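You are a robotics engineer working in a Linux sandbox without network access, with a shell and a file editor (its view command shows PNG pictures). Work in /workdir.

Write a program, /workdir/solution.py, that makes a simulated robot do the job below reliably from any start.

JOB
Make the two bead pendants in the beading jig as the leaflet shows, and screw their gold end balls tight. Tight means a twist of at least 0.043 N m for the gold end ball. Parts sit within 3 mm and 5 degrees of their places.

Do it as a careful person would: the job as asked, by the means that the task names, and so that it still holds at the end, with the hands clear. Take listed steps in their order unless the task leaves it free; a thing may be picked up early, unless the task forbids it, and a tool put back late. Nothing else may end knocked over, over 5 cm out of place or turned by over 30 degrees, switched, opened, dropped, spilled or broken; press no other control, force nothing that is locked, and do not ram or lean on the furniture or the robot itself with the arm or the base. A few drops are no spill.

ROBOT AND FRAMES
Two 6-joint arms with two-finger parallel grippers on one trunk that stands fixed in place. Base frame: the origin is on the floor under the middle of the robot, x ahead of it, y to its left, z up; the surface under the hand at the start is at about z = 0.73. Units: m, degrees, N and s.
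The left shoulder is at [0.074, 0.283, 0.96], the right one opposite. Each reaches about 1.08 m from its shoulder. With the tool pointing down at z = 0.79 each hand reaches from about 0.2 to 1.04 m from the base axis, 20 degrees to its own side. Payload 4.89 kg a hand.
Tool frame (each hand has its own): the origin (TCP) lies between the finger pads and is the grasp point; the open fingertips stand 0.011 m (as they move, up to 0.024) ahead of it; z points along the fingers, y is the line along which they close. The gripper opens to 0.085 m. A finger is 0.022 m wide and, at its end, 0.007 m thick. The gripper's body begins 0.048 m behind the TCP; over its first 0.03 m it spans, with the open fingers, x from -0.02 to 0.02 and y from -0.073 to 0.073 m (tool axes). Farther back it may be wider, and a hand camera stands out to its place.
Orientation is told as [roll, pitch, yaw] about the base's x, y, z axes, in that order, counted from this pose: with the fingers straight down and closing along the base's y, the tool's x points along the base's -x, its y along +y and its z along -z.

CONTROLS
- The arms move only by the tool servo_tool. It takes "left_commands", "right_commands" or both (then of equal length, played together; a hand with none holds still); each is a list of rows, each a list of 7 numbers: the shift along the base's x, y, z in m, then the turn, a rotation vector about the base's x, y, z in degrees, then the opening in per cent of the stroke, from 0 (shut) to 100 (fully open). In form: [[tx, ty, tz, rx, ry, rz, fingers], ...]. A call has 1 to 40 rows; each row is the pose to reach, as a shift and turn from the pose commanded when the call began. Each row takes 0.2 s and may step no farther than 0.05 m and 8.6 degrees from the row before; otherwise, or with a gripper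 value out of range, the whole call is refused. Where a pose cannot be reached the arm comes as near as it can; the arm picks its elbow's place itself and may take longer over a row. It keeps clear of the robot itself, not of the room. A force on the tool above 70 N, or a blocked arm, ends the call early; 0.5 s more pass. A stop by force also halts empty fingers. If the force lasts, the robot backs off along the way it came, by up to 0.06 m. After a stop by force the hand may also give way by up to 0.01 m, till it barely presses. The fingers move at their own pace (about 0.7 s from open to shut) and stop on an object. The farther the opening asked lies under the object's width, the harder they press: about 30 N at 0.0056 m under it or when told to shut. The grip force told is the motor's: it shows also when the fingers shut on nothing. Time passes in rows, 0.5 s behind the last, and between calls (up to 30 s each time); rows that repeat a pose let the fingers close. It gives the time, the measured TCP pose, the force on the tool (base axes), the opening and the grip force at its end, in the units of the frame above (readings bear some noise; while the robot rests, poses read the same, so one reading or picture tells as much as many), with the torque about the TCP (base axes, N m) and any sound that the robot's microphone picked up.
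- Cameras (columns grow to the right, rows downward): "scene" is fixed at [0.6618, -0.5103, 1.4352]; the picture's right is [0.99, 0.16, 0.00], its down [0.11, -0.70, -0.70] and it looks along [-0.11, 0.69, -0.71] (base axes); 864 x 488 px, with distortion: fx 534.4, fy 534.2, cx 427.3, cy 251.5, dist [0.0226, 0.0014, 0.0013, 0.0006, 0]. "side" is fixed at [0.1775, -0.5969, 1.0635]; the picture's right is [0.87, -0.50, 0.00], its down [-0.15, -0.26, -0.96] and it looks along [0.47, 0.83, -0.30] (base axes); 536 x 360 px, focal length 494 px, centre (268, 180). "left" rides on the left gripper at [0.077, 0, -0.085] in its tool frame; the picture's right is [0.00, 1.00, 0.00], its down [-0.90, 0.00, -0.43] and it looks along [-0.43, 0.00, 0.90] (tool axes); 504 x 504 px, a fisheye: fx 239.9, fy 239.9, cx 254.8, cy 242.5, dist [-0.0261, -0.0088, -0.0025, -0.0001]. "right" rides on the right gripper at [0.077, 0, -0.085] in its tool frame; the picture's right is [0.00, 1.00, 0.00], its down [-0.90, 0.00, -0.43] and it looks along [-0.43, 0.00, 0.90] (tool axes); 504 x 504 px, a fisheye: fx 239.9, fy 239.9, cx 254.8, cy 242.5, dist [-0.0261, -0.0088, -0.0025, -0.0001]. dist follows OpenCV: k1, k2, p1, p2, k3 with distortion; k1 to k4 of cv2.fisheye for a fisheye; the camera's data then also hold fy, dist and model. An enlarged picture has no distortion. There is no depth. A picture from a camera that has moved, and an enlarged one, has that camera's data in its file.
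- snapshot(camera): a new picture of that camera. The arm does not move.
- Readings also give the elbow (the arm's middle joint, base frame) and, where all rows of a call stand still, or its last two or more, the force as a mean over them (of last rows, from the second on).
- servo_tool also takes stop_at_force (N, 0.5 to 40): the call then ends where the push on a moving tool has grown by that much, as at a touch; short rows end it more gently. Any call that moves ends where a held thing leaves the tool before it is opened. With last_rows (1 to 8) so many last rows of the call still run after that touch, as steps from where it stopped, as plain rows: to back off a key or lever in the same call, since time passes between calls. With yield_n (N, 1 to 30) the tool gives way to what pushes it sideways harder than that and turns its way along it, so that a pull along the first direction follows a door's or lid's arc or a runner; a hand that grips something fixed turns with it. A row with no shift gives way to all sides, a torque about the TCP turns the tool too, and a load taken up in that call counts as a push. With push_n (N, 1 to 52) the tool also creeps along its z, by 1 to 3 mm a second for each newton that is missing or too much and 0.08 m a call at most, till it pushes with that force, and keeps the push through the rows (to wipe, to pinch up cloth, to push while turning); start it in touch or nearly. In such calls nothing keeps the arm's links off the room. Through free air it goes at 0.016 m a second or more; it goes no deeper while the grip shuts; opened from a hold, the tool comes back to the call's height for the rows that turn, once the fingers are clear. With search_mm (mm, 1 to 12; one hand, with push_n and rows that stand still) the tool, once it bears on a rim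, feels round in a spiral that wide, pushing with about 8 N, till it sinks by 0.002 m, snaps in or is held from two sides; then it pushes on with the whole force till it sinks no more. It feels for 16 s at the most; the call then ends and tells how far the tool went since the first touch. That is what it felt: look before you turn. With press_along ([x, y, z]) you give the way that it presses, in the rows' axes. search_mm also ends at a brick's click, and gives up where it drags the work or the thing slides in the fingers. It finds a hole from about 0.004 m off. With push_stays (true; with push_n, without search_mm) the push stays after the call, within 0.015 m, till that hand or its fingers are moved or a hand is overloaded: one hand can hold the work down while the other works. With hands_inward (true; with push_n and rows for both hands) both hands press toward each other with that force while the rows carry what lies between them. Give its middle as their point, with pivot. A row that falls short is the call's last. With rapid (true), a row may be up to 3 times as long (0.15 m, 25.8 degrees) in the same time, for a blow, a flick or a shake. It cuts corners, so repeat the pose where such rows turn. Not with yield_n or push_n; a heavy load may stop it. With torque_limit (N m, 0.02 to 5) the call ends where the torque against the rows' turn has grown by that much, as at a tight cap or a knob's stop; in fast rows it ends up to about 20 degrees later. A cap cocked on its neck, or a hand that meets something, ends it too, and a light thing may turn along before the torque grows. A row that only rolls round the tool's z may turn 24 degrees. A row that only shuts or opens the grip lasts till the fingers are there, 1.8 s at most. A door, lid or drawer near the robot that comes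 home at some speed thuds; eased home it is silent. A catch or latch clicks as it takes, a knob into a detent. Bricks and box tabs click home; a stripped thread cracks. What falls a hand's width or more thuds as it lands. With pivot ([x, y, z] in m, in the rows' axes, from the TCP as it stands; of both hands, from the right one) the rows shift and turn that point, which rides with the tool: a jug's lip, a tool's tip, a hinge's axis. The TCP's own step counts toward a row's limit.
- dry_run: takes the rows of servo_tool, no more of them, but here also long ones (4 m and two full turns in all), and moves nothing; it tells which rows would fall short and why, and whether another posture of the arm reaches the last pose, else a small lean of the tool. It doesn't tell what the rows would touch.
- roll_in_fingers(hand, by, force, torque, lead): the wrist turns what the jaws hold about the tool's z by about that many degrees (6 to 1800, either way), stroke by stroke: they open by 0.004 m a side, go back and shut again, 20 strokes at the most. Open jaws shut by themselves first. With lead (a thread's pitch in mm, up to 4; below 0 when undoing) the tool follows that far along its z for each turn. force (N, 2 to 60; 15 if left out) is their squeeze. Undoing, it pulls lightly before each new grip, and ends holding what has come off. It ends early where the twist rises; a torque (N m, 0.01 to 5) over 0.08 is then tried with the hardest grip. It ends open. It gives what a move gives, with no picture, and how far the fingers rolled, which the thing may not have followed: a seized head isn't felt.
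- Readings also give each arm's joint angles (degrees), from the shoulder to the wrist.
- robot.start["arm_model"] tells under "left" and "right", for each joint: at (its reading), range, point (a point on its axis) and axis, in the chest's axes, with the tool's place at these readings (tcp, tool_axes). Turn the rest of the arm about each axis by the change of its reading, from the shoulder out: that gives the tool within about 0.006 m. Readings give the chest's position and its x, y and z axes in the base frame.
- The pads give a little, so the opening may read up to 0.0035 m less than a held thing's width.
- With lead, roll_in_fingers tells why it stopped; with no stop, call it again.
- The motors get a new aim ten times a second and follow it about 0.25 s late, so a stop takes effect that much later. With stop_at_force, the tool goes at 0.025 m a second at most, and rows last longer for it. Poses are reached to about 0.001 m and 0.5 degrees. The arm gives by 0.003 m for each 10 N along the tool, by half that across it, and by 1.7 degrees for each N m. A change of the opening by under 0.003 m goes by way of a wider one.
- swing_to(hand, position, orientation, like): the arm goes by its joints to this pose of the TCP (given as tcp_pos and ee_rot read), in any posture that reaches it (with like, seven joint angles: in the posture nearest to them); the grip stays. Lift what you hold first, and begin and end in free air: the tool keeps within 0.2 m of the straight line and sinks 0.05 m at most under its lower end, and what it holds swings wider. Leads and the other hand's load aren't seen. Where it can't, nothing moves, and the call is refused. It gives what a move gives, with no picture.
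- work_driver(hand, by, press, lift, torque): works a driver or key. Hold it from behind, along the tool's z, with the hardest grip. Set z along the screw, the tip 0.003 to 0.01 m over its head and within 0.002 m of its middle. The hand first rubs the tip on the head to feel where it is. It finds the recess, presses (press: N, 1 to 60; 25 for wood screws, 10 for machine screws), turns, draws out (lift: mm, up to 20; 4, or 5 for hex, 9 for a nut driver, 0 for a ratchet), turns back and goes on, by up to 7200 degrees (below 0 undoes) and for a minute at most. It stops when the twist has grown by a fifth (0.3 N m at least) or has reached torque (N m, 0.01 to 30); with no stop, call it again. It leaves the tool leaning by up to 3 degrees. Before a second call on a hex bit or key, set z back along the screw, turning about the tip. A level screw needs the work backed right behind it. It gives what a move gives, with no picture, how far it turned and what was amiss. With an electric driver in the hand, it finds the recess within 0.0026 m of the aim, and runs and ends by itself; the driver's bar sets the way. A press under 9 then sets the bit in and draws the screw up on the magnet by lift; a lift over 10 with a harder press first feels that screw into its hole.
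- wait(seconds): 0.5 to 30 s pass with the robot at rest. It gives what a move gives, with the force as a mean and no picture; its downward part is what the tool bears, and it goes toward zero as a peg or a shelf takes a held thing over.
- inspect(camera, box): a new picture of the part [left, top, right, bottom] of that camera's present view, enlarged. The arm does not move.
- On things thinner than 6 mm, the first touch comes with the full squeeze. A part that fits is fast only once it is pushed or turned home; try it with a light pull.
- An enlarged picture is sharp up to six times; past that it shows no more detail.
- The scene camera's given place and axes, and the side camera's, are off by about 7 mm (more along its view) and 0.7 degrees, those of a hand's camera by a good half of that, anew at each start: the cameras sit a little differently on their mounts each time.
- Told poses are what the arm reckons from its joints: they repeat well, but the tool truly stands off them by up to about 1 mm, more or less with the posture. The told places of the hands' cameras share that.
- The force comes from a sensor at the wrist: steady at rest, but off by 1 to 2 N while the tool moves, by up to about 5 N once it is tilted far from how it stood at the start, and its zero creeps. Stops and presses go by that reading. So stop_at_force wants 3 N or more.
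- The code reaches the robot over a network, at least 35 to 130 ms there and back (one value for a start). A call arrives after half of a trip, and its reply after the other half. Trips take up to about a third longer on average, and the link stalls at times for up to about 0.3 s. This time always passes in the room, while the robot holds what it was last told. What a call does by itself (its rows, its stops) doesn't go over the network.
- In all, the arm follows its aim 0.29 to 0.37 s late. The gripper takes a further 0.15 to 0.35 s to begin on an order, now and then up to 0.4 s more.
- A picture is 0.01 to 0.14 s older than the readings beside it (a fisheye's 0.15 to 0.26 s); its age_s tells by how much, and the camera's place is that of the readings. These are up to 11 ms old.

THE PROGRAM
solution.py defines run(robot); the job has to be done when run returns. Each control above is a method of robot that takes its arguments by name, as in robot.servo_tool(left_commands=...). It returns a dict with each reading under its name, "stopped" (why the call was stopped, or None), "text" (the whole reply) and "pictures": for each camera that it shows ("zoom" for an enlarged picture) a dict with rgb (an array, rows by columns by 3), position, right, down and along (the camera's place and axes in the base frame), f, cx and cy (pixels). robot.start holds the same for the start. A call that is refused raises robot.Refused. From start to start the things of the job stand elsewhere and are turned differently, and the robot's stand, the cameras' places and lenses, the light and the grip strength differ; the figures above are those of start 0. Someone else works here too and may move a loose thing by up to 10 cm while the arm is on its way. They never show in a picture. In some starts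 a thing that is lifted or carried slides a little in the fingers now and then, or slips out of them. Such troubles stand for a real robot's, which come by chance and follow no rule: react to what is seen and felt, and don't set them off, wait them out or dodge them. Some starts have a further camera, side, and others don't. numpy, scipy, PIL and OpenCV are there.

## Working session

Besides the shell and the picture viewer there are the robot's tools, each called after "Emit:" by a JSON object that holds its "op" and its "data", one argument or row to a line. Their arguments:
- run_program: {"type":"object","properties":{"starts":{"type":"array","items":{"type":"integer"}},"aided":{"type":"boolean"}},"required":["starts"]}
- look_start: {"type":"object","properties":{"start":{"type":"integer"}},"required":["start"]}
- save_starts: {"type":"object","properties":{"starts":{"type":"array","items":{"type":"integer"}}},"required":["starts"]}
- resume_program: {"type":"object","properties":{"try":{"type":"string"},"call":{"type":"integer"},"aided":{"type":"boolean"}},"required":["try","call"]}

Start 0 reads:
time_s: 0.0
left_tcp_pos: [0.4573, 0.3246, 1.0185]
left_ee_rot: [0.0, -0.1, 0.0]
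left_contact_force: [0.0, 0.0, 0.0]
left_torque: [0.0, 0.0, 0.0]
left_finger_gap: 0.0853
left_grasp_force: 0.1
left_joint angles: [-5.7, -12.1, 0.0, 119.2, 107.1, 90.0, -5.7]
left_elbow: [-0.028, 0.4039, 1.3761]
right_tcp_pos: [0.5509, -0.1028, 1.0333]
right_ee_rot: [0.0, 0.0, 0.0]
right_contact_force: [0.0, 0.0, 0.0]
right_torque: [0.0, 0.0, 0.0]
right_finger_gap: 0.0853
right_grasp_force: 0.1
right_joint angles: [19.6, 12.2, 0.0, 92.6, 104.8, 90.0, 19.6]
right_elbow: [0.1421, -0.383, 1.375]
chest position: [-0.0001, 0.0001, 0.96]
chest axes: [[1.0, 0.0, 0.0], [0.0, 1.0, 0.0], [0.0, 0.0, 1.0]]
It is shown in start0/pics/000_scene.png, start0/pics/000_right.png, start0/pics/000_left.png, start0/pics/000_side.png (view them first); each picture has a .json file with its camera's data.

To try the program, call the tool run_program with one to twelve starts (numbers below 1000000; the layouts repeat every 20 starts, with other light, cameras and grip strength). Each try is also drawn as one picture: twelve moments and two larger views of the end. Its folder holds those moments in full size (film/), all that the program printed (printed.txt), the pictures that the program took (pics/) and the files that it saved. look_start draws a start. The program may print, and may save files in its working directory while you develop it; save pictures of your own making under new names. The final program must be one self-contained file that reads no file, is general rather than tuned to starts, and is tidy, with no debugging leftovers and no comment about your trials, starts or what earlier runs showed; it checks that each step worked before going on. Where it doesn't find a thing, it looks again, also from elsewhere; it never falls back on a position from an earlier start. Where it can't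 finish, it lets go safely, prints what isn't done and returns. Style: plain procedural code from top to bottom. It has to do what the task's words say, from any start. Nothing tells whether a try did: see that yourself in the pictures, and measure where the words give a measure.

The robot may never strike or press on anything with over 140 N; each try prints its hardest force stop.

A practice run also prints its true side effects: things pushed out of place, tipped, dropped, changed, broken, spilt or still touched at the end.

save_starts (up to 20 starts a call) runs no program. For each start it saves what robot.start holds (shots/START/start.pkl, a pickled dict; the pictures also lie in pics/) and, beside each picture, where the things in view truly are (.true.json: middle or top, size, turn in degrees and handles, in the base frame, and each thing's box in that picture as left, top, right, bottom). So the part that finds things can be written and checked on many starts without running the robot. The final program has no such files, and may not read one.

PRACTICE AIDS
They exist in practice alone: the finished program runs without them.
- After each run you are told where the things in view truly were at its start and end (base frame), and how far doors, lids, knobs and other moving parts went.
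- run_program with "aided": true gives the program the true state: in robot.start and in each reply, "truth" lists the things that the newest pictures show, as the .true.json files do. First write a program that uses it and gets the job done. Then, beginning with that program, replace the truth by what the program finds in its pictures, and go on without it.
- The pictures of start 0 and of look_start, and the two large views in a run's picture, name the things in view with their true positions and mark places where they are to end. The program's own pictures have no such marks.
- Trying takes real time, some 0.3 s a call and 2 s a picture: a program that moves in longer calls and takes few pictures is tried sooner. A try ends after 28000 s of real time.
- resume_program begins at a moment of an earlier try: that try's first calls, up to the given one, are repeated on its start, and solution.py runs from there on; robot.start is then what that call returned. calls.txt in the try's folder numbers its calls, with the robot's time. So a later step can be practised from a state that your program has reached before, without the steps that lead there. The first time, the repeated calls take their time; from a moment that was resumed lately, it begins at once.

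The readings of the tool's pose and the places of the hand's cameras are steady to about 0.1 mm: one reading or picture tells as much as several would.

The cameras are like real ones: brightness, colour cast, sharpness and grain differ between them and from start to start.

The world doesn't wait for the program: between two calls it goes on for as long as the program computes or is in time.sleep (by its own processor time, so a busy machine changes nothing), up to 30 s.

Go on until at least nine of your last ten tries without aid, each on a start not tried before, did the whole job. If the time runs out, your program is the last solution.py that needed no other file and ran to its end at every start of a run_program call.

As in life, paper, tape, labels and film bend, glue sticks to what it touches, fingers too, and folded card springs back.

```bash
cd /workdir; ls -laR . | head -60; cat start0/pics/*.json; nproc; free -g; python3 -V
```

```text
.:
total 16
drwxr-xr-x  4 agent agent 4096 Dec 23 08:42 .
drwxr-xr-x 22 root  root  4096 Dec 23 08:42 ..
drwxr-xr-x  2 agent agent 4096 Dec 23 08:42 pics
drwxr-xr-x  3 agent agent 4096 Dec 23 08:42 start0

./pics:
total 8
drwxr-xr-x 2 agent agent 4096 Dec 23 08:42 .
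drwxr-xr-x 4 agent agent 4096 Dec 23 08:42 ..

./start0:
total 12
drwxr-xr-x 3 agent agent 4096 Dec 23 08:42 .
drwxr-xr-x 4 agent agent 4096 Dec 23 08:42 ..
drwxr-xr-x 2 agent agent 4096 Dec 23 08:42 pics

./start0/pics:
total 1640
drwxr-xr-x 2 agent agent   4096 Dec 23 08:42 .
drwxr-xr-x 3 agent agent   4096 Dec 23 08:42 ..
-rw-r--r-- 1 agent agent    276 Jan  1  1970 000_left.json
-rw-r--r-- 1 agent agent 368220 Jan  1  1970 000_left.png
-rw-r--r-- 1 agent agent    277 Jan  1  1970 000_right.json
-rw-r--r-- 1 agent agent 325542 Jan  1  1970 000_right.png
-rw-r--r-- 1 agent agent    273 Jan  1  1970 000_scene.json
-rw-r--r-- 1 agent agent 628742 Jan  1  1970 000_scene.png
-rw-r--r-- 1 agent agent    197 Jan  1  1970 000_side.json
-rw-r--r-- 1 agent agent 326104 Jan  1  1970 000_side.png
{"position": [0.3799, 0.3235, 1.1021], "right": [0.0008, 1.0, -0.0004], "down": [0.9021, -0.0006, 0.4317], "along": [0.4317, -0.0007, -0.9021], "f": 239.9, "cx": 254.8, "cy": 242.5, "fy": 239.9, "dist": [-0.0261, -0.0088, -0.0025, -0.0001], "model": "fisheye", "age_s": 0.215}{"position": [0.4737, -0.1027, 1.1178], "right": [0.0004, 1.0, -0.0002], "down": [0.9026, -0.0003, 0.4306], "along": [0.4306, -0.0003, -0.9026], "f": 239.9, "cx": 254.8, "cy": 242.5, "fy": 239.9, "dist": [-0.0261, -0.0088, -0.0025, -0.0001], "model": "fisheye", "age_s": 0.177}{"position": [0.6618, -0.5103, 1.4352], "right": [0.9873, 0.1588, 0.0], "down": [0.1134, -0.705, -0.7001], "along": [-0.1112, 0.6912, -0.7141], "f": 534.4, "cx": 427.3, "cy": 251.5, "fy": 534.2, "dist": [0.0226, 0.0014, 0.0013, 0.0006, 0], "model": "radial", "age_s": 0.08}{"position": [0.1775, -0.5969, 1.0635], "right": [0.8685, -0.4956, 0.0], "down": [-0.1467, -0.2571, -0.9552], "along": [0.4734, 0.8296, -0.296], "f": 494.5, "cx": 268.0, "cy":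 180.0, "age_s": 0.09}2
               total        used        free      shared  buff/cache   available
Mem:               3           0           3           0           0           3
Swap:              0           0           0
Python 3.13.15
```

View /workdir/start0/pics/000_scene.png

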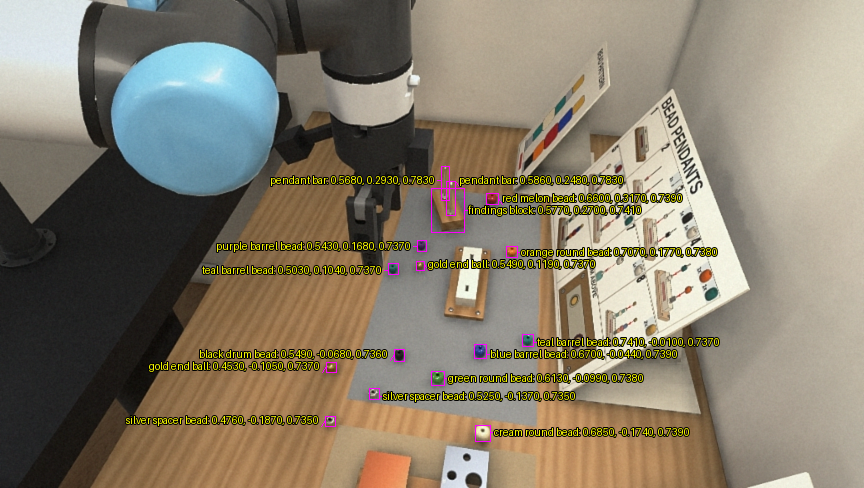

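View /workdir/start0/pics/000_right.png

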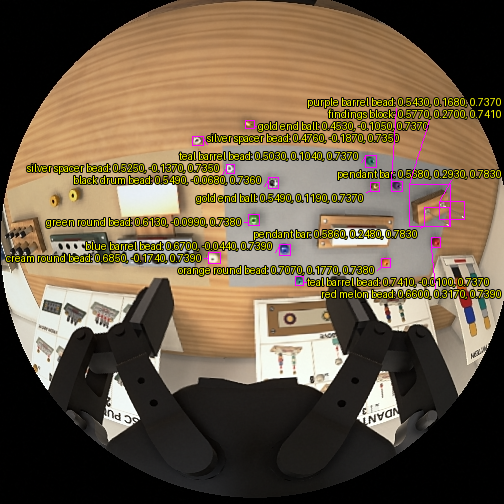

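View /workdir/start0/pics/000_left.png

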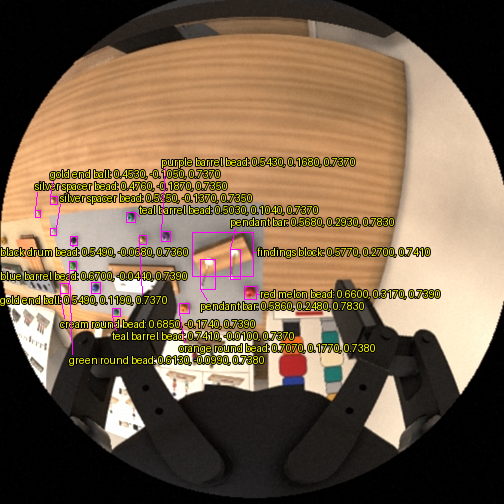

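View /workdir/start0/pics/000_side.png

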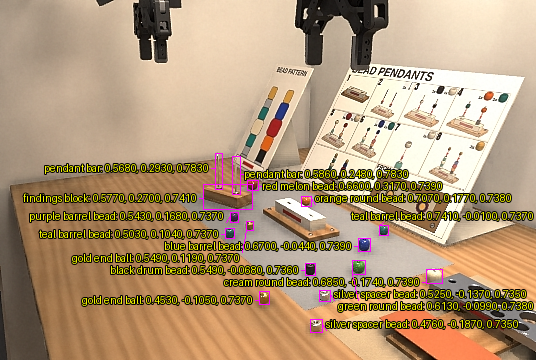

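Emit:
{"op": "save_starts", "data": {
  "starts": [0,1,2,3,4,5,6,7,8,9,10,11,12,13,14,15,16,17,18,19]
}}

```text
shots/0: start.pkl, pics/000_scene.true.json, pics/000_right.true.json, pics/000_left.true.json, pics/000_side.true.json
shots/1: start.pkl, pics/000_scene.true.json, pics/000_right.true.json, pics/000_left.true.json, pics/000_side.true.json
shots/2: start.pkl, pics/000_scene.true.json, pics/000_right.true.json, pics/000_left.true.json, pics/000_side.true.json
shots/3: start.pkl, pics/000_scene.true.json, pics/000_right.true.json, pics/000_left.true.json, pics/000_side.true.json
shots/4: start.pkl, pics/000_scene.true.json, pics/000_right.true.json, pics/000_left.true.json, pics/000_side.true.json
shots/5: start.pkl, pics/000_scene.true.json, pics/000_right.true.json, pics/000_left.true.json, pics/000_side.true.json
shots/6: start.pkl, pics/000_scene.true.json, pics/000_right.true.json, pics/000_left.true.json, pics/000_side.true.json
shots/7: start.pkl, pics/000_scene.true.json, pics/000_right.true.json, pics/000_left.true.json, pics/000_side.true.json
shots/8: start.pkl, pics/000_scene.true.json, pics/000_right.true.json, pics/000_left.true.json, pics/000_side.true.json
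shots/9: start.pkl, pics/000_scene.true.json, pics/000_right.true.json, pics/000_left.true.json, pics/000_side.true.json
shots/10: start.pkl, pics/000_scene.true.json, pics/000_right.true.json, pics/000_left.true.json, pics/000_side.true.json
shots/11: start.pkl, pics/000_scene.true.json, pics/000_right.true.json, pics/000_left.true.json, pics/000_side.true.json
shots/12: start.pkl, pics/000_scene.true.json, pics/000_right.true.json, pics/000_left.true.json, pics/000_side.true.json
shots/13: start.pkl, pics/000_scene.true.json, pics/000_right.true.json, pics/000_left.true.json, pics/000_side.true.json
shots/14: start.pkl, pics/000_scene.true.json, pics/000_right.true.json, pics/000_left.true.json, pics/000_side.true.json
shots/15: start.pkl, pics/000_scene.true.json, pics/000_right.true.json, pics/000_left.true.json, pics/000_side.true.json
shots/16: start.pkl, pics/000_scene.true.json, pics/000_right.true.json, pics/000_left.true.json, pics/000_side.true.json
shots/17: start.pkl, pics/000_scene.true.json, pics/000_right.true.json, pics/000_left.true.json, pics/000_side.true.json
shots/18: start.pkl, pics/000_scene.true.json, pics/000_right.true.json, pics/000_left.true.json, pics/000_side.true.json
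shots/19: start.pkl, pics/000_scene.true.json, pics/000_right.true.json, pics/000_left.true.json, pics/000_side.true.json
```

```bash
cd /workdir; ls shots/0/pics shots/1/pics; cat shots/0/pics/000_scene.true.json; echo; python3 -c "
import pickle
d=pickle.load(open('shots/0/start.pkl','rb'))
for k,v in d.items():
    if k=='pictures':
        for c,p in v.items(): print(c,{a:(b if a!='rgb' else b.shape) for a,b in p.items()})
    else: print(k,':',v)
"; pip list 2>/dev/null
```

```text
shots/0/pics:
000_left.json
000_left.png
000_left.true.json
000_right.json
000_right.png
000_right.true.json
000_scene.json
000_scene.png
000_scene.true.json
000_side.json
000_side.png
000_side.true.json

shots/1/pics:
000_left.json
000_left.png
000_left.true.json
000_right.json
000_right.png
000_right.true.json
000_scene.json
000_scene.png
000_scene.true.json
000_side.json
000_side.png
000_side.true.json
{"time_s": 0.0, "things": [{"name": "pendant bar", "centre": [0.568, 0.293, 0.783], "size": [0.016, 0.016, 0.09], "yaw": -68.0, "tilt": 0, "foot_top_z": [0.738, 0.828], "box": [441, 166, 449, 200]}, {"name": "silver spacer bead", "centre": [0.476, -0.187, 0.735], "size": [0.014, 0.014, 0.01], "yaw": -58.0, "tilt": 0, "foot_top_z": [0.73, 0.74], "box": [325, 416, 335, 426]}, {"name": "teal barrel bead", "centre": [0.503, 0.104, 0.737], "size": [0.016, 0.016, 0.014], "yaw": -83.0, "tilt": 0, "foot_top_z": [0.73, 0.744], "box": [388, 263, 398, 274]}, {"name": "cream round bead", "centre": [0.685, -0.174, 0.739], "size": [0.021, 0.021, 0.018], "yaw": -122.0, "tilt": 0, "foot_top_z": [0.73, 0.748], "box": [475, 425, 490, 441]}, {"name": "teal barrel bead", "centre": [0.741, -0.01, 0.737], "size": [0.016, 0.016, 0.014], "yaw": 67.0, "tilt": 0, "foot_top_z": [0.73, 0.744], "box": [522, 334, 533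, 346]}, {"name": "silver spacer bead", "centre": [0.525, -0.137, 0.735], "size": [0.014, 0.014, 0.01], "yaw": -70.0, "tilt": 0, "foot_top_z": [0.73, 0.74], "box": [369, 388, 379, 399]}, {"name": "pendant bar", "centre": [0.586, 0.248, 0.783], "size": [0.016, 0.016, 0.09], "yaw": -68.0, "tilt": 0, "foot_top_z": [0.738, 0.828], "box": [446, 181, 455, 215]}, {"name": "black drum bead", "centre": [0.549, -0.068, 0.736], "size": [0.015, 0.015, 0.013], "yaw": -148.0, "tilt": 0, "foot_top_z": [0.73, 0.743], "box": [394, 349, 404, 361]}, {"name": "orange round bead", "centre": [0.707, 0.177, 0.738], "size": [0.019, 0.019, 0.016], "yaw": -69.0, "tilt": 0, "foot_top_z": [0.73, 0.746], "box": [506, 246, 517, 257]}, {"name": "red melon bead", "centre": [0.66, 0.317, 0.739], "size": [0.023, 0.023, 0.019], "yaw": 92.0, "tilt": 0, "foot_top_z": [0.73, 0.749], "box": [486, 193, 498, 204]}, {"name": "blue barrel bead", "centre": [0.67, -0.044, 0.739], "size": [0.018, 0.018, 0.018], "yaw": 106.0, "tilt": 0, "foot_top_z": [0.73, 0.748], "box": [474, 344, 486, 358]}, {"name": "gold end ball", "centre": [0.549, 0.119, 0.737], "size": [0.014, 0.014, 0.014], "yaw": -76.0, "tilt": 0, "foot_top_z": [0.73, 0.744], "box": [416, 261, 424, 270]}, {"name": "gold end ball", "centre": [0.453, -0.105, 0.737], "size": [0.014, 0.014, 0.014], "yaw": 60.0, "tilt": 0, "foot_top_z": [0.73, 0.744], "box": [326, 362, 336, 372]}, {"name": "green round bead", "centre": [0.613, -0.099, 0.738], "size": [0.019, 0.019, 0.016], "yaw": -90.0, "tilt": 0, "foot_top_z": [0.73, 0.746], "box": [431, 371, 444, 385]}, {"name": "findings block", "centre": [0.577, 0.27, 0.741], "size": [0.096, 0.044, 0.023], "yaw": -68.0, "tilt": 0, "foot_top_z": [0.73, 0.753], "box": [431, 188, 464, 232]}, {"name": "purple barrel bead", "centre":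 [0.543, 0.168, 0.737], "size": [0.016, 0.016, 0.014], "yaw": -90.0, "tilt": 0, "foot_top_z": [0.73, 0.744], "box": [417, 240, 426, 251]}]}
stopped : None
text : time_s: 0.0
left_tcp_pos: [0.4573, 0.3246, 1.0185]
left_ee_rot: [0.0, -0.1, 0.0]
left_contact_force: [0.0, 0.0, 0.0]
left_torque: [0.0, 0.0, 0.0]
left_finger_gap: 0.0853
left_grasp_force: 0.1
left_joint angles: [-5.7, -12.1, 0.0, 119.2, 107.1, 90.0, -5.7]
left_elbow: [-0.028, 0.4039, 1.3761]
right_tcp_pos: [0.5509, -0.1028, 1.0333]
right_ee_rot: [0.0, 0.0, 0.0]
right_contact_force: [0.0, 0.0, 0.0]
right_torque: [0.0, 0.0, 0.0]
right_finger_gap: 0.0853
right_grasp_force: 0.1
right_joint angles: [19.6, 12.2, 0.0, 92.6, 104.8, 90.0, 19.6]
right_elbow: [0.1421, -0.383, 1.375]
chest position: [-0.0001, 0.0001, 0.96]
chest axes: [[1.0, 0.0, 0.0], [0.0, 1.0, 0.0], [0.0, 0.0, 1.0]]
time_s : 0.0
left_tcp_pos : [0.4573, 0.3246, 1.0185]
left_ee_rot : [0.0, -0.1, 0.0]
left_contact_force : [0.0, 0.0, 0.0]
left_torque : [0.0, 0.0, 0.0]
left_finger_gap : 0.0853
left_grasp_force : 0.1
left_joint angles : [-5.7, -12.1, 0.0, 119.2, 107.1, 90.0, -5.7]
left_elbow : [-0.028, 0.4039, 1.3761]
right_tcp_pos : [0.5509, -0.1028, 1.0333]
right_ee_rot : [0.0, 0.0, 0.0]
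right_contact_force : [0.0, 0.0, 0.0]
right_torque : [0.0, 0.0, 0.0]
right_finger_gap : 0.0853
right_grasp_force : 0.1
right_joint angles : [19.6, 12.2, 0.0, 92.6, 104.8, 90.0, 19.6]
right_elbow : [0.1421, -0.383, 1.375]
chest position : [-0.0001, 0.0001, 0.96]
chest axes : [[1.0, 0.0, 0.0], [0.0, 1.0, 0.0], [0.0, 0.0, 1.0]]
scene {'position': array([ 0.6618, -0.5103,  1.4352]), 'right': array([0.9873, 0.1588, 0.    ]), 'down': array([ 0.1134, -0.705 , -0.7001]), 'along': array([-0.1112,  0.6912, -0.7141]), 'f': 534.4, 'cx': 427.3, 'cy': 251.5, 'fy': 534.2, 'dist': array([0.0226, 0.0014, 0.0013, 0.0006, 0.    ]), 'model': 'radial', 'age_s': 0.08, 'rgb': (488, 864, 3)}
right {'position': array([ 0.4737, -0.1027,  1.1178]), 'right': array([ 4.e-04,  1.e+00, -2.e-04]), 'down': array([ 9.026e-01, -3.000e-04,  4.306e-01]), 'along': array([ 4.306e-01, -3.000e-04, -9.026e-01]), 'f': 239.9, 'cx': 254.8, 'cy': 242.5, 'fy': 239.9, 'dist': array([-0.0261, -0.0088, -0.0025, -0.0001]), 'model': 'fisheye', 'age_s': 0.177, 'rgb': (504, 504, 3)}
left {'position': array([0.3799, 0.3235, 1.1021]), 'right': array([ 8.e-04,  1.e+00, -4.e-04]), 'down': array([ 9.021e-01, -6.000e-04,  4.317e-01]), 'along': array([ 4.317e-01, -7.000e-04, -9.021e-01]), 'f': 239.9, 'cx': 254.8, 'cy': 242.5, 'fy': 239.9, 'dist': array([-0.0261, -0.0088, -0.0025, -0.0001]), 'model': 'fisheye', 'age_s': 0.215, 'rgb': (504, 504, 3)}
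side {'position': array([ 0.1775, -0.5969,  1.0635]), 'right': array([ 0.8685, -0.4956,  0.    ]), 'down': array([-0.1467, -0.2571, -0.9552]), 'along': array([ 0.4734,  0.8296, -0.296 ]), 'f': 494.5, 'cx': 268.0, 'cy': 180.0, 'age_s': 0.09, 'rgb': (360, 536, 3)}
arm_model : {'left': {'at': [-5.67, -12.12, 0.0, 119.17, 107.14, 90.01, -5.69], 'range': [[-170.0, 170.0], [-95.0, 112.0], [0.0, 0.0], [2.0, 164.0], [-66.0, 273.0], [-170.0, 170.0], [-175.0, 175.0]], 'point': [[0.06, 0.42, 0.0], [0.0736, 0.2827, 0.0], [0.0736, 0.2827, 0.0], [-0.0281, 0.4042, 0.4155], [0.3449, 0.4413, 0.3006], [0.3574, 0.3149, 0.3006], [0.4571, 0.3248, 0.2007]], 'axis': [[0.0, 0.0, -1.0], [-0.0988, 0.9951, 0.0], [0.0, 0.0, 0.0], [-0.0988, 0.9951, 0.0], [0.0988, -0.9951, 0.0], [0.9951, 0.0988, 0.0015], [-0.0014, -0.0002, 1.0]], 'slides': [False, False, False, False, False, False, False], 'tcp': [0.4573, 0.3248, 0.0587], 'tool_axes': [[-1.0, 0.0003, -0.0014], [0.0003, 1.0, 0.0002], [0.0014, 0.0002, -1.0]]}, 'right': {'at': [19.61, 12.21, 0.0, 92.59, 104.82, 89.99, 19.6], 'range': [[-170.0, 170.0], [-95.0, 112.0], [0.0, 0.0], [2.0, 164.0], [-66.0, 273.0], [-170.0, 170.0], [-175.0, 175.0]], 'point': [[0.06, -0.42, 0.0], [0.0137, -0.29, 0.0], [0.0137, -0.29, 0.0], [0.1424, -0.3832, 0.4154], [0.4994, -0.2561, 0.3152], [0.4568, -0.1364, 0.3152], [0.551, -0.1028, 0.2153]], 'axis': [[0.0, 0.0, 1.0], [-0.3355, 0.942, 0.0], [0.0, 0.0, 0.0], [-0.3355, 0.942, 0.0], [0.3355, -0.942, 0.0], [-0.942, -0.3355, -0.0003], [0.0003, 0.0003, -1.0]], 'slides': [False, False, False, False, False, False, False], 'tcp': [0.551, -0.1028, 0.0732], 'tool_axes': [[-1.0, 0.0, -0.0003], [0.0, 1.0, 0.0003], [0.0003, 0.0003, -1.0]]}}
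```

```bash
cd /workdir; mkdir -p tmp; cat > montage.py <<'E'
import sys, cv2, numpy as np
def montage(files, out, cols, scale=1.0, labels=None):
    ims=[cv2.imread(f) if isinstance(f,str) else f for f in files]
    ims=[cv2.resize(i,None,fx=scale,fy=scale,interpolation=cv2.INTER_AREA if scale<1 else cv2.INTER_CUBIC) for i in ims]
    h=max(i.shape[0] for i in ims); w=max(i.shape[1] for i in ims)
    rows=(len(ims)+cols-1)//cols
    M=np.zeros((rows*h,cols*w,3),np.uint8)
    for k,i in enumerate(ims):
        r,c=divmod(k,cols); M[r*h:r*h+i.shape[0],c*w:c*w+i.shape[1]]=i
        if labels is not None: cv2.putText(M,str(labels[k]),(c*w+4,r*h+18),0,0.6,(0,255,255),2)
    cv2.imwrite(out,M)
if __name__=='__main__':
    montage(sys.argv[4:],sys.argv[1],int(sys.argv[2]),float(sys.argv[3]),labels=list(range(len(sys.argv)-4)))
E
python3 -c "
from montage import *
montage([f'shots/{i}/pics/000_scene.png' for i in range(10)],'tmp/a.png',3,0.75,list(range(10)))
montage([f'shots/{i}/pics/000_scene.png' for i in range(10,20)],'tmp/b.png',3,0.75,list(range(10,20)))
"
```

```text
(no output)
```

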